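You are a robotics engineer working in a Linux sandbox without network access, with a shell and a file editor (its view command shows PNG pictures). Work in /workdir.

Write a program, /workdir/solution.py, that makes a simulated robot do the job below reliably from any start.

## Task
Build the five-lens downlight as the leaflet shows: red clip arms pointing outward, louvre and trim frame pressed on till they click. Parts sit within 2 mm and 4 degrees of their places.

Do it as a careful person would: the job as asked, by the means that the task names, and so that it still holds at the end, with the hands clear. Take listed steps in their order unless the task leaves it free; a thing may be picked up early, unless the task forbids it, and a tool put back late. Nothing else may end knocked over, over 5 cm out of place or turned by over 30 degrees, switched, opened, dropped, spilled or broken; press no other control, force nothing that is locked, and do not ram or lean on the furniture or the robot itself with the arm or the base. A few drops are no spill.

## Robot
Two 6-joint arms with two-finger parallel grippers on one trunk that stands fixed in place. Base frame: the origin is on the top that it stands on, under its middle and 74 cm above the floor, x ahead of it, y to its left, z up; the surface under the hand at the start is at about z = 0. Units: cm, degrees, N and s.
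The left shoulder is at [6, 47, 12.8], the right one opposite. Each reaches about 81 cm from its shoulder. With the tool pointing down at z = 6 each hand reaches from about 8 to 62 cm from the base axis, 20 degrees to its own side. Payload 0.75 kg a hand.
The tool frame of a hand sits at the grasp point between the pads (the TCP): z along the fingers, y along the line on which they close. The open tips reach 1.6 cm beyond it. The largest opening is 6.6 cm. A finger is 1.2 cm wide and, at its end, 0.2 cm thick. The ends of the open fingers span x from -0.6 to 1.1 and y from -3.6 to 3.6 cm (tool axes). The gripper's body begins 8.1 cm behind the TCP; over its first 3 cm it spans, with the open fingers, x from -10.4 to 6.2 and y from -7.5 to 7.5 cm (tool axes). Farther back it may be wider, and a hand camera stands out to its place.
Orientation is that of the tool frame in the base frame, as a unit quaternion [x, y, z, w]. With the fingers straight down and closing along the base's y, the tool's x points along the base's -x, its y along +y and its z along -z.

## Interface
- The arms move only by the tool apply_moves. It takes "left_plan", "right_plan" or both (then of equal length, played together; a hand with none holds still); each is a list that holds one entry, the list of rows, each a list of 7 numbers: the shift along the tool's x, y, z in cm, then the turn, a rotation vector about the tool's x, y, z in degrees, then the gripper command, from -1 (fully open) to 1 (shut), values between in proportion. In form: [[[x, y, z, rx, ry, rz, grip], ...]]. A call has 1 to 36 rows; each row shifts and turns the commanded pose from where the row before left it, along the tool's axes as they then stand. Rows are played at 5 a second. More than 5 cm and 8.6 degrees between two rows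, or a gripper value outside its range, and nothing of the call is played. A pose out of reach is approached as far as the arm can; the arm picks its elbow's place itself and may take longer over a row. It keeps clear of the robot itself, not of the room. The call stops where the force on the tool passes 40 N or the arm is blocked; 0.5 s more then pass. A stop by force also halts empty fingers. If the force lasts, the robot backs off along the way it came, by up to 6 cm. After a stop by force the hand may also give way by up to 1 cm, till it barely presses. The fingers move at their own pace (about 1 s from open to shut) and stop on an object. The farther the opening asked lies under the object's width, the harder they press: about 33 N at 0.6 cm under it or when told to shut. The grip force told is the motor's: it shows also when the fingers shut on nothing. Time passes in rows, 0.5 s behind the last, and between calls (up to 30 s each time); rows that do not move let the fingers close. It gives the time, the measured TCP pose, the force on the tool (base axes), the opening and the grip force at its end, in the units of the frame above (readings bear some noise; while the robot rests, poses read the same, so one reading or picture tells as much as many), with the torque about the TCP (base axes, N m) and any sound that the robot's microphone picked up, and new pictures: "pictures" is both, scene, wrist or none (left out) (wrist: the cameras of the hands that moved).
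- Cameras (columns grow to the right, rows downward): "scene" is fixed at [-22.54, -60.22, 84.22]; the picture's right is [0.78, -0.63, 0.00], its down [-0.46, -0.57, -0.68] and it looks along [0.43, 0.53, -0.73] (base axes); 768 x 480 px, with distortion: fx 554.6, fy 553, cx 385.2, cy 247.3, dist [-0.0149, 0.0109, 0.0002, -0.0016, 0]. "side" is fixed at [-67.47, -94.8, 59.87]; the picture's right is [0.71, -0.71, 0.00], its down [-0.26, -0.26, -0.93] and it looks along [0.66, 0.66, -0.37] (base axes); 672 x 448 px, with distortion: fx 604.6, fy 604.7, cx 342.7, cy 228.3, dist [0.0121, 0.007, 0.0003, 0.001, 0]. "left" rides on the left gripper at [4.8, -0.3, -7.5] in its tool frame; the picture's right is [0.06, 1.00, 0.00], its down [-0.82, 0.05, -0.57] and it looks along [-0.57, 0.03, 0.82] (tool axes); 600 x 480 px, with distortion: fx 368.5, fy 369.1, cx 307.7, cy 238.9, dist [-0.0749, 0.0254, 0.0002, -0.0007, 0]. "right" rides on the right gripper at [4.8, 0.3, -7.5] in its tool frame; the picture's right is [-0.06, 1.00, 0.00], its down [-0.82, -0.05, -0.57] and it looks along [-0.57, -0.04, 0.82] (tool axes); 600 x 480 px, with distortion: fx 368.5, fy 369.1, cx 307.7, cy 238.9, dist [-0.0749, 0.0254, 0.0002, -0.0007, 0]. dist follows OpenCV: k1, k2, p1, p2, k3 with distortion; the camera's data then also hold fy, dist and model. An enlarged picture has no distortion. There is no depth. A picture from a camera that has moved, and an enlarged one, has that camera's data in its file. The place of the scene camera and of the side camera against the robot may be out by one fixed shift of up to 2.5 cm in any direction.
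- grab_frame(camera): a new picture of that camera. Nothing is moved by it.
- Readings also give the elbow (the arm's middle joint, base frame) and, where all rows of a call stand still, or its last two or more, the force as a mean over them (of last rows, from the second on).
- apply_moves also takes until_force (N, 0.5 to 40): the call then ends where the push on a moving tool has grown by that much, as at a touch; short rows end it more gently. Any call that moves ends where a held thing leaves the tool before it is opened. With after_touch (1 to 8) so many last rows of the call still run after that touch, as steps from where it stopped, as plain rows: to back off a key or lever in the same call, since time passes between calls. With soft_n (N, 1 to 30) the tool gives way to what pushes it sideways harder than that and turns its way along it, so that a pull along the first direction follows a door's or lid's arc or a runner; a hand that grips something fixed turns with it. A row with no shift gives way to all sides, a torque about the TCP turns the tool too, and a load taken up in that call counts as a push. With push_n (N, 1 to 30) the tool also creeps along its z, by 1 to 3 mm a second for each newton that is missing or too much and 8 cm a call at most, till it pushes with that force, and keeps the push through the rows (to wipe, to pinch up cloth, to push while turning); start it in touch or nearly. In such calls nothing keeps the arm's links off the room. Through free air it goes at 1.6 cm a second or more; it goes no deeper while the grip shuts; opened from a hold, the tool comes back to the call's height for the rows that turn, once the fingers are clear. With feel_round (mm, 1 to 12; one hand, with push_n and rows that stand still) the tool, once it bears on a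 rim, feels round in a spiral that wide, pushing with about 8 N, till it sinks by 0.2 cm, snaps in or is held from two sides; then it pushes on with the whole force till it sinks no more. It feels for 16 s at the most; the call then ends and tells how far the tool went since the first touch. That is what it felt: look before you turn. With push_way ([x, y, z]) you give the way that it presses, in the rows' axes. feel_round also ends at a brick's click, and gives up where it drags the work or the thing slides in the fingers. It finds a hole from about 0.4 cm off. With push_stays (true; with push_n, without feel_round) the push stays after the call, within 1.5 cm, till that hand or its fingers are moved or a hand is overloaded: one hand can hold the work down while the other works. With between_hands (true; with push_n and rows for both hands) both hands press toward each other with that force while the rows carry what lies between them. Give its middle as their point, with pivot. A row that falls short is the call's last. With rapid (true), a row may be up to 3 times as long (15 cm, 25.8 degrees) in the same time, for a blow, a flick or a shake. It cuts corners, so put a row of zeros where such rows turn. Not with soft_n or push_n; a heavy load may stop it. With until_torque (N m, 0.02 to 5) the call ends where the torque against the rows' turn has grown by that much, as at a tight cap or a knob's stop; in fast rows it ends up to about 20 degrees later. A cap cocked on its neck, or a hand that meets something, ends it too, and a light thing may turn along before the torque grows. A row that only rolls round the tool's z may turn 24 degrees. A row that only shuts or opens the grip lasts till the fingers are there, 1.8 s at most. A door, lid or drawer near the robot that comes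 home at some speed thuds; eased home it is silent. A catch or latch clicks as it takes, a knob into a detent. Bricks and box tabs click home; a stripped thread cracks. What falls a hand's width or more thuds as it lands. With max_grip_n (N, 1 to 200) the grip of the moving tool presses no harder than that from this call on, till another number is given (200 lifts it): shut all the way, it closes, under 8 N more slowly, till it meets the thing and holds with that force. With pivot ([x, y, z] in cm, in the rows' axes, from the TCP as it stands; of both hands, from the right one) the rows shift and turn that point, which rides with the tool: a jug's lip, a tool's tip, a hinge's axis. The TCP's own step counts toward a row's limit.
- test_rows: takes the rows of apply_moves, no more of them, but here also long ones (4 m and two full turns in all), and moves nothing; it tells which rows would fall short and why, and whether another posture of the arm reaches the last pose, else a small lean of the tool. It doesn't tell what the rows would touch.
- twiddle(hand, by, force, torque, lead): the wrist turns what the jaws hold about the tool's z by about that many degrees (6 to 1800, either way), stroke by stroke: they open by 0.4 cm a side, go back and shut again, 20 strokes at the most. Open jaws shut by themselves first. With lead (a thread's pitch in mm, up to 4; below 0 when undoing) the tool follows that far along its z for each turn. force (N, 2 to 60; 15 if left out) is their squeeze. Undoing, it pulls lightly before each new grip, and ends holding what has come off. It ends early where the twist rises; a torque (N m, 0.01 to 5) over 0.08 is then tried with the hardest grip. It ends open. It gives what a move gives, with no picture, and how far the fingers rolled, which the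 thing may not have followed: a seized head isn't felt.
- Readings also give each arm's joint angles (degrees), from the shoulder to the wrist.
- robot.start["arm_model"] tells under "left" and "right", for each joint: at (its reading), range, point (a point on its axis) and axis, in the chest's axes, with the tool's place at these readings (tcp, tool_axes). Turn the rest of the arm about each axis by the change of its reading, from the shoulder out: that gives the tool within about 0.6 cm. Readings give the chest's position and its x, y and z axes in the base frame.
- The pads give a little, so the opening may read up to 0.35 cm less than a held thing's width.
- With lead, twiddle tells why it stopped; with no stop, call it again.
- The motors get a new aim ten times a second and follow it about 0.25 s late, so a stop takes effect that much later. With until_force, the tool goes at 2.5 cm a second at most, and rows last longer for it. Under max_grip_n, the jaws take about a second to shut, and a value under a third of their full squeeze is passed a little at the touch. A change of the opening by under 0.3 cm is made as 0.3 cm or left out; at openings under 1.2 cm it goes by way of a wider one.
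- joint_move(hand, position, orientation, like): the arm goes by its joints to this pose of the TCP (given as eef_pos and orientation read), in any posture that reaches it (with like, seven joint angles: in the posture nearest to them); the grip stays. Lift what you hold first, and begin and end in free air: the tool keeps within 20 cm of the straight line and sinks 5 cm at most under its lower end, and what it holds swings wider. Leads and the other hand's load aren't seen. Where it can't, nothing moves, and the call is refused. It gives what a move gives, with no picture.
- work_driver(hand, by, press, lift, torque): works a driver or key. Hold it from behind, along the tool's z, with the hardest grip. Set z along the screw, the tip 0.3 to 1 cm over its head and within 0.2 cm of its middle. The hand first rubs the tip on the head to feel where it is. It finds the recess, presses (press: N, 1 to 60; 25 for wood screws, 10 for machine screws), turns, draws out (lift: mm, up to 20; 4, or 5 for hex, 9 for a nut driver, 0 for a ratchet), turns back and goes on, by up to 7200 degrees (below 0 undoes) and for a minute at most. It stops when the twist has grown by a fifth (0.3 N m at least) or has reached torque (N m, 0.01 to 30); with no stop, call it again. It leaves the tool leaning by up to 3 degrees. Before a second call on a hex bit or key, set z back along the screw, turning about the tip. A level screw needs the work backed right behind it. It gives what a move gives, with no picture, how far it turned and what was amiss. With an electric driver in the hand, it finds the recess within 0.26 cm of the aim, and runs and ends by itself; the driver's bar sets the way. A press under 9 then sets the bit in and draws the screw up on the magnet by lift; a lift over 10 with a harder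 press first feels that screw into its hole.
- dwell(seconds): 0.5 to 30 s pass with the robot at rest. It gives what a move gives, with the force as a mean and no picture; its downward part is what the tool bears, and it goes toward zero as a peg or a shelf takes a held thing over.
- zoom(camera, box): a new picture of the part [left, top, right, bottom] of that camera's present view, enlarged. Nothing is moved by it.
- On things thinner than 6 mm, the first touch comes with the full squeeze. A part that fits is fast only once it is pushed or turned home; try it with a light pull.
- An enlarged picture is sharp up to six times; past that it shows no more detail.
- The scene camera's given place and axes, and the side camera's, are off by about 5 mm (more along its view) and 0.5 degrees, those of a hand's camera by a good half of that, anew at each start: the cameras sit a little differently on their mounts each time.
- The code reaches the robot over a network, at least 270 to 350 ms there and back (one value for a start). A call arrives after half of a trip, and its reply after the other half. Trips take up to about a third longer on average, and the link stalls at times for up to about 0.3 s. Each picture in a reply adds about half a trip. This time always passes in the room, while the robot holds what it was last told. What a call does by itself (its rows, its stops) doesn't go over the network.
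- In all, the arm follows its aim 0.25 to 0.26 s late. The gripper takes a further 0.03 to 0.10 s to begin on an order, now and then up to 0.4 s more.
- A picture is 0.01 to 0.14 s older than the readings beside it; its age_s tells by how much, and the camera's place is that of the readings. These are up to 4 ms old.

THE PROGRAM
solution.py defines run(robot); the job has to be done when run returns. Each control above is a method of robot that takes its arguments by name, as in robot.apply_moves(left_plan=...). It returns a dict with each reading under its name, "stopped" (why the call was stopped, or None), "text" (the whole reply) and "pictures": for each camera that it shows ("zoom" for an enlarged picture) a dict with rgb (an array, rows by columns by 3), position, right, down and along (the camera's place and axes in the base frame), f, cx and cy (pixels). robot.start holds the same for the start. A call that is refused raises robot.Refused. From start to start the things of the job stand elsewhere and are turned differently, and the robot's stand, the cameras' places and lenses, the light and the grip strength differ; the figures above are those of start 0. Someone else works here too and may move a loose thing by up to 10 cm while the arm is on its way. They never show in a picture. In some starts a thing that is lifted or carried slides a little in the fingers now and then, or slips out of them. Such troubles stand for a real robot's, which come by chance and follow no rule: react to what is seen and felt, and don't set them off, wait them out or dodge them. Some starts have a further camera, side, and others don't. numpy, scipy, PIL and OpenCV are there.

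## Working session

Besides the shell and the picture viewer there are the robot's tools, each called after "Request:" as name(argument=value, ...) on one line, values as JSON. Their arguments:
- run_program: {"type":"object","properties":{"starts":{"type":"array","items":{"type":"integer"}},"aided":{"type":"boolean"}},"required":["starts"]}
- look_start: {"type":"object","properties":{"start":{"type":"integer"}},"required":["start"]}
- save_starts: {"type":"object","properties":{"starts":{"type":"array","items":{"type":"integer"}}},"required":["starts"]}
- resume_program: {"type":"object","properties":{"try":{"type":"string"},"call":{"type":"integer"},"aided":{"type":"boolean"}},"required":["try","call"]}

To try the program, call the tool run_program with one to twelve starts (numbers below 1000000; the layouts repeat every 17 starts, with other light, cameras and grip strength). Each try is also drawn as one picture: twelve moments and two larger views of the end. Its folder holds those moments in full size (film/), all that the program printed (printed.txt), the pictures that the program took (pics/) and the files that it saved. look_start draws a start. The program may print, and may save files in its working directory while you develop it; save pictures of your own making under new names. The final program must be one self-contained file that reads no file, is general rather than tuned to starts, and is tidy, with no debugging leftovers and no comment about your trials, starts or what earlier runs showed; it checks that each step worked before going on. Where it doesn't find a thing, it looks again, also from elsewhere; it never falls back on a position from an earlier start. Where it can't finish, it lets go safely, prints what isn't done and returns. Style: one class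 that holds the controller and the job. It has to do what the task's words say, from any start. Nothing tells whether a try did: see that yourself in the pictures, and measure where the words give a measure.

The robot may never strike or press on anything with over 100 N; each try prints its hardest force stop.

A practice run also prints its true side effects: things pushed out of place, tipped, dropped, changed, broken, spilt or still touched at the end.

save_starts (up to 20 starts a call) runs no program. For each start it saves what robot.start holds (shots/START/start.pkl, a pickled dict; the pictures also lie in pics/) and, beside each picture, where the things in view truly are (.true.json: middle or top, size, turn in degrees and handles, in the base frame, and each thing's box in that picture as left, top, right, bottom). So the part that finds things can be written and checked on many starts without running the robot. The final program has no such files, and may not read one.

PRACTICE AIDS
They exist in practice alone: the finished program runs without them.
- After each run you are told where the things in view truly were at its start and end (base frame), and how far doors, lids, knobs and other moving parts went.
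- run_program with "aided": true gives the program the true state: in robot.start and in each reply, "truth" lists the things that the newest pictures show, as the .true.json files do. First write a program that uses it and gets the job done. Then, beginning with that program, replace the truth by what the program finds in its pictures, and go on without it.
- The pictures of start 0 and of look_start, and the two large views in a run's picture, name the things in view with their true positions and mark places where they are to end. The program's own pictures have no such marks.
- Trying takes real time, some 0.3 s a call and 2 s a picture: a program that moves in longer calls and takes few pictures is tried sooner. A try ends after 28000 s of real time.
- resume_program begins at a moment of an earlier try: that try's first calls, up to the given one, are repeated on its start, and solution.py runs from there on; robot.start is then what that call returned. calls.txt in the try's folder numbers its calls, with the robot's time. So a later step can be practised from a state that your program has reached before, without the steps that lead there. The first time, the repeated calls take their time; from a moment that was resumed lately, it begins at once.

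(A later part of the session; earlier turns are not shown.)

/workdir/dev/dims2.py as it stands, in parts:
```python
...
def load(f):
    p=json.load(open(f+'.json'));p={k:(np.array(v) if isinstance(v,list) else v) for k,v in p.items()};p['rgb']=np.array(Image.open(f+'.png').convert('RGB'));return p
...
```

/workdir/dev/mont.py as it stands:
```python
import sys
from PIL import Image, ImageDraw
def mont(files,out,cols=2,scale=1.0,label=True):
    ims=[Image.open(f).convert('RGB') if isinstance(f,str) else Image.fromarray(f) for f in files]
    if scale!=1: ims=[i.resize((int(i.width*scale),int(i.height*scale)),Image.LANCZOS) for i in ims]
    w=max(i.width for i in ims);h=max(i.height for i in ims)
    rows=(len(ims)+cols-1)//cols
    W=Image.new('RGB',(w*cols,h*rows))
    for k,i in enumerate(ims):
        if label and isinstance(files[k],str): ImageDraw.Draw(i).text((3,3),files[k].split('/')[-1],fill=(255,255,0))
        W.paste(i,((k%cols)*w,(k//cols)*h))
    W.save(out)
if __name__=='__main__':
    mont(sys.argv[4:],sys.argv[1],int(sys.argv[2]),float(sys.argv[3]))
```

View /workdir/v/d.png

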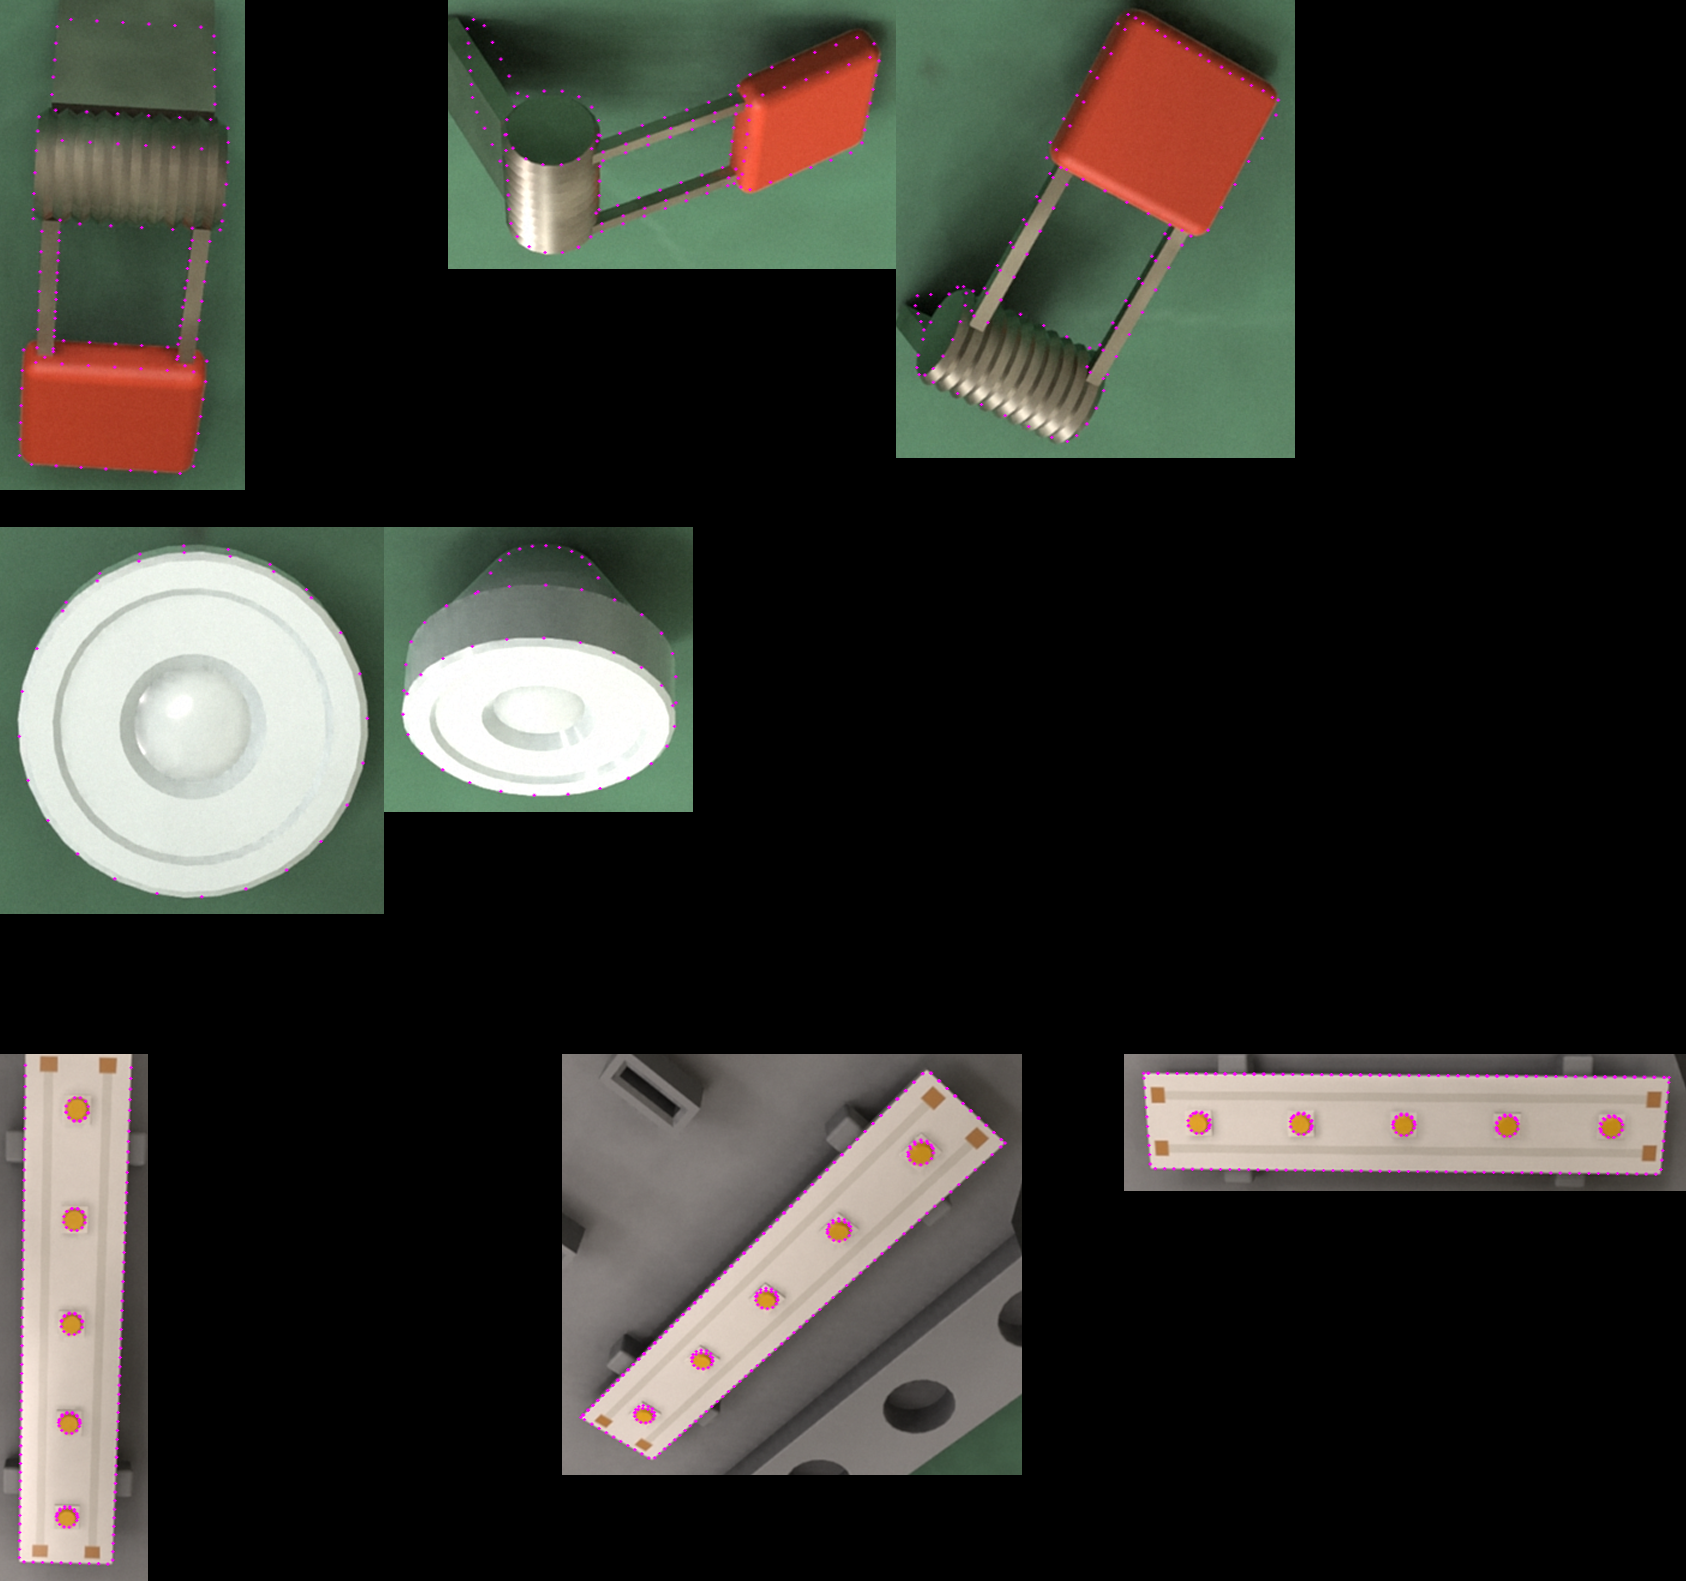

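```bash
cd /workdir; ls; ls dev runs v | head -150; wc -l dev/*.py; cat dev/base0.py
```

```text
dev
pics
runs
shots
solution.py
start0
v
dev:
an1.py
an2.py
an3.py
an4.py
base0.py
dims.py
dims2.py
mont.py
ortho.py
plot.py
vis0.py

runs:
002_start0
003_start0
004_start0
005_start0
006_start9
007_start9
008_start17
009_start17
010_start17
011_start17

v:
a.png
b.png
c.png
d.png
m0.png
m1.png
m2.png
   22 dev/an1.py
   14 dev/an2.py
   19 dev/an3.py
   23 dev/an4.py
   84 dev/base0.py
   71 dev/dims.py
   27 dev/dims2.py
   14 dev/mont.py
   23 dev/ortho.py
   12 dev/plot.py
  112 dev/vis0.py
  421 total
import numpy as np, pickle, time
from scipy.spatial.transform import Rotation as Rot
np.set_printoptions(precision=2,suppress=True,linewidth=160)
def T(R=np.eye(3),p=(0,0,0)):
    M=np.eye(4);M[:3,:3]=R;M[:3,3]=p;return M
def rv(*v): return Rot.from_rotvec(np.radians(v)).as_matrix()
DOWN=np.diag([-1.,1,-1])
def down(p,yaw=0,pitch=0,roll=0): return T(rv(0,0,yaw)@DOWN@rv(0,pitch,0)@rv(roll,0,0),p)
def diff(A,B):
    return np.r_[B[:3,3]-A[:3,3],np.degrees(Rot.from_matrix(B[:3,:3]@A[:3,:3].T).as_rotvec())]
class Bot:
    def __init__(s,robot):
        s.r=robot;s.last=robot.start
        s.cmd={h:s.pose(h) for h in('left','right')};s.grip={'left':-1,'right':-1};s.log=[]
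    def pose(s,h,r=None):
        r=r or s.last
        return T(Rot.from_quat(r[h+'_orientation']).as_matrix(),r[h+'_eef_pos'])
    def rows(s,A,B,g,step=4.,turn=7.,n=None):
        d=diff(A,B)
        n=n or max(1,int(np.ceil(max(np.linalg.norm(d[:3])/step,np.linalg.norm(d[3:])/turn))))
        out=[];P=A
        for i in range(1,n+1):
            Q=T(rv(*(d[3:]*i/n))@A[:3,:3],A[:3,3]+d[:3]*i/n)
            D=np.linalg.inv(P)@Q
            out.append([*map(float,D[:3,3]),*map(float,np.degrees(Rot.from_matrix(D[:3,:3]).as_rotvec())),float(g)]);P=Q
        return out
    def go(s,h,B,g=None,step=4.,turn=7.,n=None,hold=0,**kw):
        if g is not None:s.grip[h]=g
        rows=s.rows(s.cmd[h],B,s.grip[h],step,turn,n)+[[0.]*6+[float(s.grip[h])]]*hold
        for i in range(0,len(rows),36):
            s.last=s.r.apply_moves(**{h+'_plan':[rows[i:i+36]]},**kw)
        s.cmd[h]=B
        s.log.append(('go',h,B,{k:v for k,v in s.last.items()}))
        return s.last
    def show(s,h,tag=''):
        r=s.last
        print(tag,'t',r['time_s'],'cmd',s.cmd[h][:3,3],'err',diff(s.cmd[h],s.pose(h)),'F',r[h+'_wrist_force'],'q',r[h+'_joint angles'],r['stopped'] or '')
    def snap(s,cam,box=None,tag=''):
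        r=s.r.grab_frame(camera=cam) if box is None else s.r.zoom(camera=cam,box=box)
        p=r['pictures'][cam if box is None else 'zoom']
        s.log.append(('pic',cam,tag,p,{k:v for k,v in s.last.items() if k!='pictures'}))
        return p
    def save(s): pickle.dump(s.log,open('log.pkl','wb'))
def project(p,X):
    X=np.atleast_2d(X)-p['position']
    c=X@np.array([p['right'],p['down'],p['along']]).T
    return c[:,:2]/c[:,2:]*p['f']+[p['cx'],p['cy']]
def viewpose(tgt,az,zen,dist):
    # camera looks along azimuth az, zen degrees off the vertical
    R=rv(0,0,az)@DOWN@rv(0,-(zen-34.8),0)
    d=R@np.array([-0.57,0,0.82])
    return T(R,np.array(tgt)-d*dist-R@np.array([4.8,0,-7.5]))
KNOWN=('time_s','left_','right_','chest','left joints','right joints')
def extra(r): return ' | '.join(l for l in r['text'].split('\n') if not l.startswith(KNOWN))
def jm(b,h,P):
    b.last=b.r.joint_move(hand=h,position=[float(x) for x in P[:3,3]],orientation=[float(x) for x in Rot.from_matrix(P[:3,:3]).as_quat()]);b.cmd[h]=P
def Rx(a): return rv(a,0,0)
def Ry(a): return rv(0,a,0)
def Rz(a): return rv(0,0,a)
CT=np.array([[0,0,1.],[0,1,0],[-1,0,0]])
SH={'left':np.array([6,47,12.8]),'right':np.array([6,-47,12.8])}
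def fk(h,a):
    R=Rz(a[0])@Ry(a[1]);e=SH[h]+R@[6,0,30];R=R@Ry(a[2]);w=e+R@[30,0,0]
    R=R@Rx(a[3])@Ry(a[4])@Rx(a[5])@CT
    return T(R,w+R[:,2]*19.97)
def ik(h,P):
    w=P[:3,3]-19.97*P[:3,2]-SH[h];a1=np.degrees(np.arctan2(w[1],w[0]));r=np.hypot(*w[:2]);d=np.hypot(r,w[2]);U=np.hypot(6,30)
    c=(U*U+d*d-900)/(2*U*d)
    if abs(c)>1:return None
    el=np.arctan2(w[2],r)+np.arccos(c);a2=90-np.degrees(el)-np.degrees(np.arctan2(6,30))
    a3=-np.degrees(np.arctan2(w[2]-U*np.sin(el),r-U*np.cos(el)))-a2
    M=(Rz(a1)@Ry(a2+a3)).T@P[:3,:3]@CT.T
    return np.array([a1,a2,a3,*np.degrees([np.arctan2(M[1,0],-M[2,0]),np.arccos(M[0,0]),np.arctan2(M[0,1],M[0,2])])])
def jgo(b,h,P,**kw):
    a0=ik(h,b.cmd[h]);a1=ik(h,P)
    n=int(max(np.abs(a1-a0).max()/3.5,np.abs(a1-a0)[[0,5]].sum()/6,1))+1
    rows=[];A=b.cmd[h]
    for i in range(1,n+1):
        B=fk(h,a0+(a1-a0)*i/n);rows+=b.rows(A,B,b.grip[h],4.9,8.5);A=B
    for i in range(0,len(rows),36):
        b.last=b.r.apply_moves(**{h+'_plan':[rows[i:i+36]]},**kw)
        if b.last['stopped'] or 'commanded' in b.last['text']:
            print('!!',b.last['stopped'],extra(b.last));b.cmd[h]=b.pose(h);return False
    b.cmd[h]=P;return True
```

```bash
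cd /workdir; cat dev/vis0.py; cat dev/dims.py; cat dev/dims2.py
```

```text
import numpy as np, cv2, pickle
from scipy.spatial import ConvexHull
from scipy.spatial.transform import Rotation as Rot
from scipy.ndimage import map_coordinates
import sys; sys.path.insert(0,'/workdir/dev')
from base0 import T,rv,Rx,Ry,Rz,diff
inv=np.linalg.inv
def box(x0,x1,y0,y1,z0,z1): return np.array([[x,y,z] for x in(x0,x1) for y in(y0,y1) for z in(z0,z1)],float)
def ring(r,z,n=24,x=0,y=0):
    a=np.arange(n)*2*np.pi/n; r=r*2/(1+np.cos(np.pi/n))
    return np.c_[x+r*np.cos(a),y+r*np.sin(a),np.full(n,z)]
class Shape:
    def __init__(s,solids,step=0.25,like=None):
        pl=[];st=[];col=[];E=[];s.top=[]
        V=np.vstack([v for v,c in solids]);off=0
        for v,c in solids:
            if like is None:
                H=ConvexHull(v);eq=H.equations
                u,ix,lab=np.unique(np.round(eq,5)+0.,axis=0,return_index=True,return_inverse=True)
                st.append(sum(map(len,pl)));pl.append(eq[ix]);col+= [c]*len(ix)
                for i,(sx,nb) in enumerate(zip(H.simplices,H.neighbors)):
                    for k in range(3):
                        j=nb[k]
                        if j>i and lab[i]!=lab[j]:
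                            a,b=np.delete(sx,k);n=max(1,int(round(np.linalg.norm(v[a]-v[b])/step)))
                            for t in (np.arange(n)+.5)/n: E.append([a+off,b+off,t,*eq[i,:3],*eq[j,:3]])
            off+=len(v)
        if like is None:
            s.planes=np.vstack(pl);s.starts=np.array(st);s.col=np.array(col,float);s.E=np.array(E)
        else: s.E=like.E
        E=s.E;a=V[E[:,0].astype(int)];b=V[E[:,1].astype(int)]
        s.P=a+(b-a)*E[:,2:3];s.D=(b-a)/np.linalg.norm(b-a,axis=1)[:,None];s.N1=E[:,3:6];s.N2=E[:,6:9];s.V=V
    def cast(s,o,d):
        den=d@s.planes[:,:3].T;t=-(s.planes[:,:3]@o+s.planes[:,3])/np.where(np.abs(den)<1e-9,1e-9,den)
        ti=np.where(den<-1e-9,t,-1e9);to=np.where(den>=-1e-9,t,1e9)
        a=np.maximum.reduceat(ti,s.starts,1);b=np.minimum.reduceat(to,s.starts,1)
        a=np.where((a<b)&(a>0),a+np.arange(a.shape[1])*1e-7,1e9);k=a.argmin(1);tt=a[np.arange(len(d)),k]
        own=np.repeat(np.arange(len(s.starts)),np.diff(np.r_[s.starts,len(s.planes)]))
        f=np.where(own[None]==k[:,None],ti,-1e10).argmax(1)
        return tt,f
def campose(p):
    U,_,Vt=np.linalg.svd(np.array([p['right'],p['down'],p['along']]).T)
    return T(U@Vt,p['position'])
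def pix(p,c):
    x=c[...,0]/c[...,2];y=c[...,1]/c[...,2]
    k=p.get('dist',np.zeros(5));r2=x*x+y*y;f=1+k[0]*r2+k[1]*r2*r2
    return np.stack([(x*f+2*k[2]*x*y+k[3]*(r2+2*x*x))*p['f']+p['cx'],(y*f+k[2]*(r2+2*y*y)+2*k[3]*x*y)*p.get('fy',p['f'])+p['cy']],-1)
def app(M,X): return X@M[:3,:3].T+M[:3,3]
GREEN=np.array([90,150,110.])
def edges(p,sh,M,others=(),eps=1.0):
    o=inv(M)[:3,3];v=sh.P-o
    f1=(sh.N1*v).sum(1)<0;f2=(sh.N2*v).sum(1)<0
    i=np.nonzero((f1!=f2)|(f1&((sh.N1*sh.N2).sum(1)<0.85)))[0]
    c=app(M,sh.P[i]);uv=pix(p,c);H,W=p['rgb'].shape[:2]
    ok=(c[:,2]>1)&(uv>4).all(1)&(uv[:,0]<W-5)&(uv[:,1]<H-5);i=i[ok];c=c[ok];uv=uv[ok]
    tg=sh.D[i]@M[:3,:3].T;n3=np.cross(c,tg);sn=np.linalg.norm(n3,axis=1)/np.linalg.norm(c,axis=1);n3/=np.linalg.norm(n3,axis=1)[:,None]
    t2=pix(p,c+tg*1e-3)-uv;n=t2[:,::-1]*[1,-1];n/=np.linalg.norm(n,axis=1)[:,None]
    n*=np.sign(((pix(p,c+n3*1e-3)-uv)*n).sum(1))[:,None]
    e=n3*c[:,2:]/p['f']*eps;d=np.vstack([c+e,c-e]);best=np.full(len(d),1e8);col=np.tile(GREEN,(len(d),1));up=M[:3,2]
    for s2,M2 in [(sh,M),*others]:
        t,f=s2.cast(inv(M2)[:3,3],d@M2[:3,:3]);m=t<best;best[m]=t[m]
        col[m]=s2.col[f[m]]*(0.6+0.4*(s2.planes[f[m],:3]@M2[:3,:3].T@up))[:,None]
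    k=len(c);near=np.minimum(best[:k],best[k:]);st=col[:k]-col[k:]
    ok=(np.abs(near-1)<0.02)&(np.linalg.norm(st,axis=1)>6)&(sn>0.2)
    return i[ok],uv[ok],n[ok],st[ok]
CH=np.array([[1,1,1.],[-3,6,-3],[3,0,-3]])/3
def measure(img,uv,n,st,R):
    s=np.arange(-R-1,R+1.01,0.5);q=(uv[:,None]+n[:,None]*s[None,:,None]).astype(np.float32)
    pr=cv2.remap(img,q[...,0],q[...,1],cv2.INTER_LINEAR,borderMode=cv2.BORDER_REPLICATE)
    g=pr[:,2:]-pr[:,:-2];s=s[1:-1];mag=np.linalg.norm(g,axis=2)
    a=g@CH.T;b=st@CH.T;cos=(a*b[:,None]).sum(2)/(np.linalg.norm(a,axis=2)*np.linalg.norm(b,axis=1)[:,None]+1e-6)
    pk=(mag[:,1:-1]>=mag[:,2:])&(mag[:,1:-1]>mag[:,:-2])&(cos[:,1:-1]>0.1)
    sc=np.where(pk,np.sqrt(mag[:,1:-1])*np.exp(-(s[1:-1]/R)**2),0);j=sc.argmax(1)+1;r=np.arange(len(uv))
    m0,m1,m2=mag[r,j-1],mag[r,j],mag[r,j+1]
    off=s[j]+0.25*np.clip((m0-m2)/(m0-2*m1+m2-1e-9),-1,1)
    return off,np.where(sc.max(1)>0,m1,0)
def coarse(p,sh,M,R=70,rots=(0,),others=()):
    img=cv2.GaussianBlur(p['rgb'].astype(np.float32),(0,0),2.5)@CH.T.astype(np.float32)
    gx=cv2.Sobel(img,-1,1,0)/8;gy=cv2.Sobel(img,-1,0,1)/8;nr=np.sqrt((gx**2+gy**2).sum(2))[...,None]+4;gx/=nr;gy/=nr
    H,W=img.shape[:2];best=(-1,)
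    sx,sy=[a.ravel() for a in np.meshgrid(np.arange(-R,R+1,3),np.arange(-R,R+1,3))]
    for a in rots:
        M2=M@T(Rz(a));i,uv,n,st=edges(p,sh,M2,others);k=max(1,len(i)//150);uv,n,st=uv[::k],n[::k],st[::k]
        b=st@CH.T;b/=np.linalg.norm(b,axis=1)[:,None]
        x=np.clip(np.round(uv[:,0]).astype(int)+sx[:,None],0,W-1);y=np.clip(np.round(uv[:,1]).astype(int)+sy[:,None],0,H-1)
        sc=((gx[y,x]*n[:,:1]+gy[y,x]*n[:,1:])*b).sum(2).mean(1);j=sc.argmax()
        if sc[j]>best[0]:
            c=app(M2,sh.P[i].mean(0));c2=c+np.array([sx[j],sy[j],0])*c[2]/p['f']
            w=np.cross(c,c2)/np.linalg.norm(c)/np.linalg.norm(c2)
            best=(sc[j],T(Rot.from_rotvec(w).as_matrix())@M2)
    return best[1]
def twist(x): return T(Rot.from_rotvec(x[3:]).as_matrix(),x[:3])
def jac(p,M,P,n):
    uv=pix(p,app(M,P));J=[]
    for k in range(6):
        x=np.zeros(6);x[k]=1e-5;J.append(((pix(p,app(M@twist(x),P))-uv)*n).sum(1)/1e-5)
    return np.array(J).T
def fit(p,sh,M,Rs=(12,10,8,6,5,4,3,3,2,2,2),others=()):
    img=cv2.GaussianBlur(p['rgb'].astype(np.float32),(0,0),0.7)
    for R in Rs:
        i,uv,n,st=edges(p,sh,M,others);off,mag=measure(img,uv,n,st,R);J=jac(p,M,sh.P[i],n);x=np.zeros(6)
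        for it in range(5):
            r=off-J@x;w=np.clip(mag/25,0,1)/(1+(r/(R/4))**2)**2
            x=np.linalg.solve(J.T@(J*w[:,None])+np.diag([1,1,1,300,300,300])*R,J.T@(w*off))
        M=M@twist(x)
    return M,(i,uv,n,off,mag,r)
def overlay(p,sh,M,k=2,others=(),crop=True):
    i,uv,n,st=edges(p,sh,M,others);im=cv2.resize(p['rgb'],None,fx=k,fy=k,interpolation=cv2.INTER_CUBIC)
    for u in uv: cv2.circle(im,tuple(int(round(16*v)) for v in(u+.5)*k-.5),16,(255,0,255),-1,cv2.LINE_AA,4)
    if crop:
        a=np.maximum((uv.min(0)-15)*k,0).astype(int);b=((uv.max(0)+15)*k).astype(int);im=im[a[1]:b[1],a[0]:b[0]]
    return im
from vis0 import *
from mont import mont
W=(235,232,225);K=(70,68,68);BE=(235,215,165)
def body(d):
    L,Wd,H=d['L']/2,d['W']/2,d['H'];s=[(box(-L,L,-Wd,Wd,0,d['floor']),(215,212,208))]
    for g in(1,-1):
        s.append((box(g*d['iL']/2,g*L,-Wd,Wd,d['floor'],H),W))
        for k in(1,-1):
            s.append((box(g*d['notch']/2,g*d['iL']/2,k*d['iW']/2,k*Wd,d['floor'],H),W))
            s.append((box(g*d['s0'],g*d['s1'],k*d['sW']/2,k*d['kW']/2,0,d['kH']),W))
        s.append((box(g*L,g*d['s0'],-d['kW']/2,d['kW']/2,0,d['kH']),W))
        s.append((box(g*d['s1'],g*d['kL'],-d['kW']/2,d['kW']/2,0,d['kH']),W))
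    return s
def louvre(d):
    L,Wd,H=d['L']/2,d['W']/2,d['H'];s=[]
    for g in(1,-1):
        s.append((box(-L,L,g*d['iW']/2,g*Wd,0,H),K));s.append((box(g*d['iL']/2,g*L,-d['iW']/2,d['iW']/2,d['z1'],H),K))
        for c in(.5,1.5): s.append((box(g*c*d['p']-d['t']/2,g*c*d['p']+d['t']/2,-d['iW']/2,d['iW']/2,d['z1'],H),K))
    return s
def trim(d):
    L,Wd,H=d['L']/2,d['W']/2,d['H'];s=[]
    for g in(1,-1):
        s.append((box(-L,L,g*d['iW']/2,g*Wd,d['z1'],H),W));s.append((box(g*d['iL']/2,g*L,-d['iW']/2,d['iW']/2,d['z1'],H),W))
    return s
def carrier(d):
    L,Wd,H=d['L']/2,d['W']/2,d['H'];s=[(box(-L,L,-Wd,Wd,0,H),BE)]
    for k in range(-2,3): s.append((np.vstack([ring(d['r'],H-.01,x=k*d['p']),ring(d['r'],H+.002,x=k*d['p'])]),(110,110,80)))
    return s
def board(d):
    L,Wd,H=d['L']/2,d['W']/2,d['H'];s=[(box(-L,L,-Wd,Wd,0,H),W)]
    for k in range(-2,3): s.append((np.vstack([ring(d['r'],H,12,x=k*d['p']),ring(d['r'],d['h'],12,x=k*d['p'])]),(240,180,40)))
    return s
def calib(fn,d,free,views,its=5,out='v/a.png',cols=2,k=1.3,step=0.15):
    Ms=[]
    sh=Shape(fn(d),step)
    for p,Wp in views:
        M=coarse(p,sh,inv(campose(p))@Wp,rots=(-6,-3,0,3,6),R=120);M,info=fit(p,sh,M);Ms.append(M)
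    for it in range(its):
        sh=Shape(fn(d),step);dP=[(Shape(fn({**d,f:d[f]+1e-4}),like=sh).P-sh.P)/1e-4 for f in free]
        A=[];B=[];Wt=[]
        for v,(p,Wp) in enumerate(views):
            Ms[v],(i,uv,n,off,mag,r)=fit(p,sh,Ms[v],(6,4,3) if it<its-2 else (3,2))
            img=cv2.GaussianBlur(p['rgb'].astype(np.float32),(0,0),0.7);R=6 if it<its-2 else 2
            i,uv,n,st=edges(p,sh,Ms[v]);off,mag=measure(img,uv,n,st,R)
            J=np.zeros((len(i),len(free)+6*len(views)));J[:,len(free)+6*v:len(free)+6*v+6]=jac(p,Ms[v],sh.P[i],n)
            for j,e in enumerate(dP): J[:,j]=((pix(p,app(Ms[v],sh.P[i]+e[i]*1e-4))-uv)*n).sum(1)/1e-4
            A.append(J);B.append(off);Wt.append(np.clip(mag/25,0,1))
        A=np.vstack(A);B=np.concatenate(B);Wt=np.concatenate(Wt);x=np.zeros(A.shape[1])
        for _ in range(8):
            r=B-A@x;w=Wt/(1+(r/(R/3))**2)**2;Hs=A.T@(A*w[:,None])+np.eye(len(x))*10;x=np.linalg.solve(Hs,A.T@(w*B))
        for j,f in enumerate(free): d[f]+=x[j]
        for v in range(len(views)): Ms[v]=Ms[v]@twist(x[len(free)+6*v:][:6])
    sd=np.sqrt(np.diag(inv(Hs)))*0.5
    print({f:'%.3f+-%.3f'%(d[f],sd[j]) for j,f in enumerate(free)},'med res',np.median(np.abs(r[Wt>.5])))
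    sh=Shape(fn(d),0.25)
    mont([overlay(p,sh,M,k) for (p,_),M in zip(views,Ms)],out,cols)
    return Ms
def getviews(run,tag,pos,yaw,zoom=True):
    return [(e[3],T(Rz(yaw),pos)) for e in pickle.load(open(f'runs/{run}/log.pkl','rb')) if e[0]=='pic' and e[2]==tag and ('dist' not in e[3])==zoom]
if __name__=='__main__':
    r='006_start9'
    def rep(V,Ms):
        for (p,Wp),M in zip(V,Ms): print('    cam err',diff(campose(p),Wp@inv(M)))
    V=getviews(r,'body',[12.5,-20.2,0],30);d=dict(L=14.4,W=3.4,H=2.8,floor=1.9,iL=13.85,iW=2.85,notch=2.6,s0=7.5,s1=7.85,sW=1.6,kW=2.1,kH=2.2,kL=8.1)
    rep(V,calib(body,d,[k for k in d if k!='L'],V,8,'v/a.png',3))
    V=getviews(r,'louvre',[35.7,-9.8,0],161);d=dict(L=14.4,W=3.4,H=2.6,iL=13.5,iW=2.6,p=2.72,t=.2,z1=.8)
    rep(V,calib(louvre,d,[k for k in d if k not in('L','z1')],V,8,'v/b.png',3))
    V=getviews(r,'trim',[35.2,-23.3,0],-6);d=dict(L=16.3,W=5.4,H=1.2,iL=13.5,iW=2.5,z1=1.)
    rep(V,calib(trim,d,[k for k in d if k not in('L','H')],V,8,'v/c.png',3))
    V=getviews(r,'carrier',[22.2,-34.9,0],-169);d=dict(L=13.7,W=2.7,H=1.3,r=.95,p=2.7)
    rep(V,calib(carrier,d,[k for k in d if k!='p'],V,8,'v/d.png',3))
from dims import *
import json
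from PIL import Image
def load(f):
    p=json.load(open(f+'.json'));p={k:(np.array(v) if isinstance(v,list) else v) for k,v in p.items()};p['rgb']=np.array(Image.open(f+'.png').convert('RGB'));return p
ST=(170,160,145);RED=(225,65,45)
def lens(d):
    return [(np.vstack([ring(1.2,d['z1']),ring(1.2,1.6)]),(235,240,240)),(np.vstack([ring(d['r0'],d['z0']),ring(d['r1'],d['z1'])]),(190,200,195))]
def clip(d):
    R=Ry(-d['a']*10);o=np.array([0,0,d['az']])
    s=[(np.vstack([ring(d['r'],-d['cw']/2,16),ring(d['r'],d['cw']/2,16)])@Rx(90).T,ST),
       (box(d['bx']-d['bt']/2,d['bx']+d['bt']/2,-d['bw']/2,d['bw']/2,-d['bl'],0),(150,165,140)),
       (box(d['s0'],d['s1'],-.85,.85,-d['st']/2,d['st']/2)@R.T+o,RED)]
    for g in(1,-1): s.append((box(0,d['s0'],g*(d['wy']-.075),g*(d['wy']+.075),-.075,.075)@R.T+o,ST))
    return s
if __name__=='__main__':
    P='runs/004_start0/pics/'
    V=[(load(P+'%03d_zoom'%k),T(Rz(49)@Ry(31),[31.1,44.5,0])@T(p=[-1.3,0,.4])@T(p=[-.5,0,.7])) for k in(6,12,18)]
    d=dict(r=.39,cw=1.6,bx=0,bt=.15,bw=1.3,bl=1.9,s0=2.1,s1=3.6,st=.4,a=.5,az=0.,wy=.65)
    Ms=calib(clip,d,[k for k in d if k not in('bt',)],V,14,'v/a.png',3,1.2,.06)
    for (p,Wp),M in zip(V,Ms): print(campose(p)@M)
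    V=[(load(P+'%03d_zoom'%k),T(p=[33.3,24.7,0])) for k in(24,30)]
    d=dict(z1=1.,r0=.45,r1=.97,z0=0)
    Ms=calib(lens,d,['z1','r0','r1'],V,10,'v/b.png',3,1.2,.1)
    V=getviews('007_start9','board',[26.5,24.2,1.5],-90);d=dict(L=13.6,W=2.6,H=.16,r=.22,h=.3,p=2.7)
    Ms=calib(board,d,['L','W','H','r','h'],V,8,'v/c.png',3,1.2,.1)
    mont(['v/a.png','v/b.png','v/c.png'],'v/d.png',1,label=False)
```

View /workdir/start0/pics/000_scene.png

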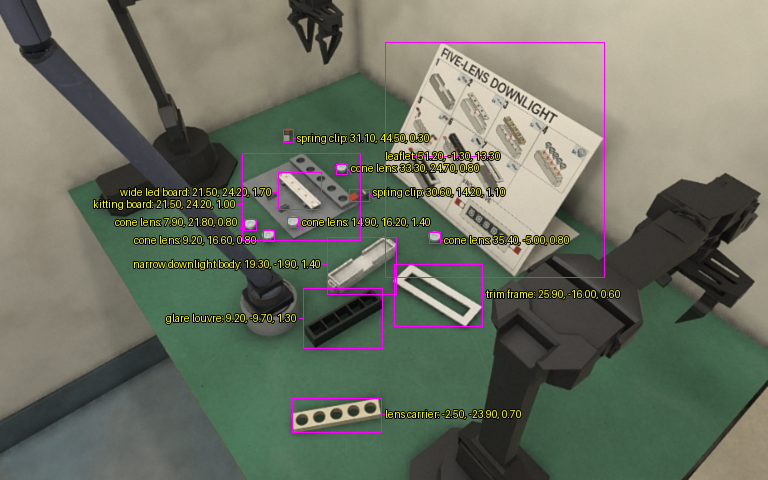

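```bash
cd /workdir; cat dev/mont.py dev/ortho.py; python3 -c "
import json
for t in json.load(open('shots/0/pics/000_scene.true.json')) if isinstance(json.load(open('shots/0/pics/000_scene.true.json')),list) else json.load(open('shots/0/pics/000_scene.true.json'))['things']: print(t)
"; ls runs/004_start0/pics
```

```text
import sys
from PIL import Image, ImageDraw
def mont(files,out,cols=2,scale=1.0,label=True):
    ims=[Image.open(f).convert('RGB') if isinstance(f,str) else Image.fromarray(f) for f in files]
    if scale!=1: ims=[i.resize((int(i.width*scale),int(i.height*scale)),Image.LANCZOS) for i in ims]
    w=max(i.width for i in ims);h=max(i.height for i in ims)
    rows=(len(ims)+cols-1)//cols
    W=Image.new('RGB',(w*cols,h*rows))
    for k,i in enumerate(ims):
        if label and isinstance(files[k],str): ImageDraw.Draw(i).text((3,3),files[k].split('/')[-1],fill=(255,255,0))
        W.paste(i,((k%cols)*w,(k//cols)*h))
    W.save(out)
if __name__=='__main__':
    mont(sys.argv[4:],sys.argv[1],int(sys.argv[2]),float(sys.argv[3]))
import pickle,cv2,numpy as np,json,sys
sys.path.insert(0,'dev')
from mont import mont
def proj(p,X):
    c=(X-p['position'])@np.array([p['right'],p['down'],p['along']]).T
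    x=c[...,0]/c[...,2];y=c[...,1]/c[...,2]
    k=p.get('dist',np.zeros(5));r2=x*x+y*y;f=1+k[0]*r2+k[1]*r2*r2
    return np.stack([(x*f+2*k[2]*x*y+k[3]*(r2+2*x*x))*p['f']+p['cx'],(y*f+k[2]*(r2+2*y*y)+2*k[3]*x*y)*p.get('fy',p['f'])+p['cy']],-1)
if __name__=='__main__':
    ims=[]
    for s in range(17):
        d=pickle.load(open(f'shots/{s}/start.pkl','rb'));p=d['pictures']['scene']
        k=2.4
        xs=80-np.arange(int(110*k))/k;ys=80-np.arange(int(140*k))/k
        X=np.stack([*np.meshgrid(xs,ys,indexing='ij'),np.zeros((len(xs),len(ys)))],-1)
        uv=proj(p,X).astype(np.float32)
        im=cv2.remap(p['rgb'],uv[...,0],uv[...,1],cv2.INTER_LINEAR)
        for y in(60,70):cv2.line(im,(int((80-y)*k),0),(int((80-y)*k),400),(255,255,0),1)
        for x in(0,60):cv2.line(im,(0,int((80-x)*k)),(400,int((80-x)*k)),(255,255,0),1)
        cv2.putText(im,str(s),(300,20),0,0.6,(255,0,0),2)
        ims.append(im)
        print(s,list(d['pictures']),p['position'],round(p['f']),d['left_eef_pos'],d['right_eef_pos'],d['chest position'],d['arm_model']['left']['point'][0],d['pictures']['left']['f'])
    mont(ims,'v/a.png',5)
{'name': 'narrow downlight body', 'centre': [19.3, -1.9, 1.4], 'size': [16.2, 3.4, 2.8], 'yaw': -176.0, 'tilt': 0, 'foot_top_z': [0.0, 2.8], 'box': [327, 237, 396, 294]}
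{'name': 'wide led board', 'centre': [21.5, 24.2, 1.7], 'size': [13.6, 2.6, 0.3], 'yaw': -90.0, 'tilt': 0, 'foot_top_z': [1.5, 1.8], 'box': [278, 172, 321, 209]}
{'name': 'lens carrier', 'centre': [-2.5, -23.9, 0.7], 'size': [13.7, 2.7, 1.3], 'yaw': 152.0, 'tilt': 0, 'foot_top_z': [0.0, 1.3], 'box': [292, 398, 381, 432]}
{'name': 'cone lens', 'centre': [33.3, 24.7, 0.8], 'size': [2.4, 2.4, 1.6], 'yaw': -153.0, 'tilt': 0, 'foot_top_z': [0.0, 1.6], 'box': [336, 164, 347, 174]}
{'name': 'cone lens', 'centre': [7.9, 21.8, 0.8], 'size': [2.4, 2.4, 1.6], 'yaw': -21.0, 'tilt': 0, 'foot_top_z': [0.0, 1.6], 'box': [244, 219, 256, 230]}
{'name': 'cone lens', 'centre': [14.9, 16.2, 1.4], 'size': [2.4, 2.4, 1.6], 'yaw': 179.0, 'tilt': 0, 'foot_top_z': [0.6, 2.2], 'box': [287, 217, 298, 227]}
{'name': 'cone lens', 'centre': [9.2, 16.6, 0.8], 'size': [2.4, 2.4, 1.6], 'yaw': -97.0, 'tilt': 0, 'foot_top_z': [0.0, 1.6], 'box': [263, 230, 274, 241]}
{'name': 'cone lens', 'centre': [35.4, -5.0, 0.8], 'size': [2.4, 2.4, 1.6], 'yaw': -3.0, 'tilt': 0, 'foot_top_z': [0.0, 1.6], 'box': [429, 232, 440, 243]}
{'name': 'spring clip', 'centre': [31.1, 44.5, 0.3], 'size': [4.0, 1.7, 2.7], 'yaw': 49.0, 'tilt': 31, 'foot_top_z': [-1.9, 2.5], 'box': [283, 129, 293, 142]}
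{'name': 'spring clip', 'centre': [30.6, 14.2, 1.1], 'size': [4.0, 1.7, 2.7], 'yaw': 173.0, 'tilt': 8, 'foot_top_z': [-0.5, 2.7], 'box': [349, 189, 369, 201]}
{'name': 'glare louvre', 'centre': [9.2, -9.7, 1.3], 'size': [14.4, 3.4, 2.6], 'yaw': -2.0, 'tilt': 0, 'foot_top_z': [0.0, 2.6], 'box': [303, 288, 382, 348]}
{'name': 'trim frame', 'centre': [25.9, -16.0, 0.6], 'size': [16.3, 5.4, 1.2], 'yaw': -78.0, 'tilt': 0, 'foot_top_z': [0.0, 1.2], 'box': [394, 264, 482, 326]}
{'name': 'kitting board', 'centre': [21.5, 24.2, 1.0], 'size': [22.0, 17.0, 1.9], 'yaw': -90.0, 'tilt': 0, 'foot_top_z': [0.0, 1.9], 'box': [242, 153, 360, 240]}
{'name': 'leaflet', 'centre': [51.2, -1.3, 13.3], 'size': [42.0, 19.3, 26.5], 'yaw': -92.0, 'tilt': 0, 'foot_top_z': [0.0, 26.5], 'box': [385, 42, 604, 277]}
000_left.json
000_left.png
000_right.json
000_right.png
000_scene.json
000_scene.png
000_side.json
000_side.png
005_left.json
005_left.png
006_zoom.json
006_zoom.png
011_left.json
011_left.png
012_zoom.json
012_zoom.png
017_left.json
017_left.png
018_zoom.json
018_zoom.png
023_left.json
023_left.png
024_zoom.json
024_zoom.png
029_left.json
029_left.png
030_zoom.json
030_zoom.png
035_left.json
035_left.png
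036_zoom.json
036_zoom.png
041_left.json
041_left.png
042_zoom.json
042_zoom.png
047_left.json
047_left.png
048_zoom.json
048_zoom.png
053_left.json
053_left.png
```

```bash
cd /workdir; P=runs/004_start0/pics; python3 dev/mont.py v/a.png 3 0.75 $P/006_zoom.png $P/012_zoom.png $P/018_zoom.png $P/024_zoom.png $P/030_zoom.png $P/036_zoom.png; ls runs/002_start0/pics runs/003_start0/pics runs/005_start0/pics | grep png | tr '\n' ' '
```

```text
000_left.png 000_right.png 000_scene.png 000_side.png 001_zoom.png 002_zoom.png 003_zoom.png 004_zoom.png 005_zoom.png 006_zoom.png 007_zoom.png 009_zoom.png 010_zoom.png 011_zoom.png 012_zoom.png 013_zoom.png 000_left.png 000_right.png 000_scene.png 000_side.png 000_left.png 000_right.png 000_scene.png 000_side.png 005_left.png 006_zoom.png 011_left.png 012_zoom.png 017_left.png 018_zoom.png 023_left.png 024_zoom.png 037_right.png 038_zoom.png 043_right.png 044_zoom.png 056_right.png 057_zoom.png 062_right.png 063_zoom.png 068_right.png 069_zoom.png 
```

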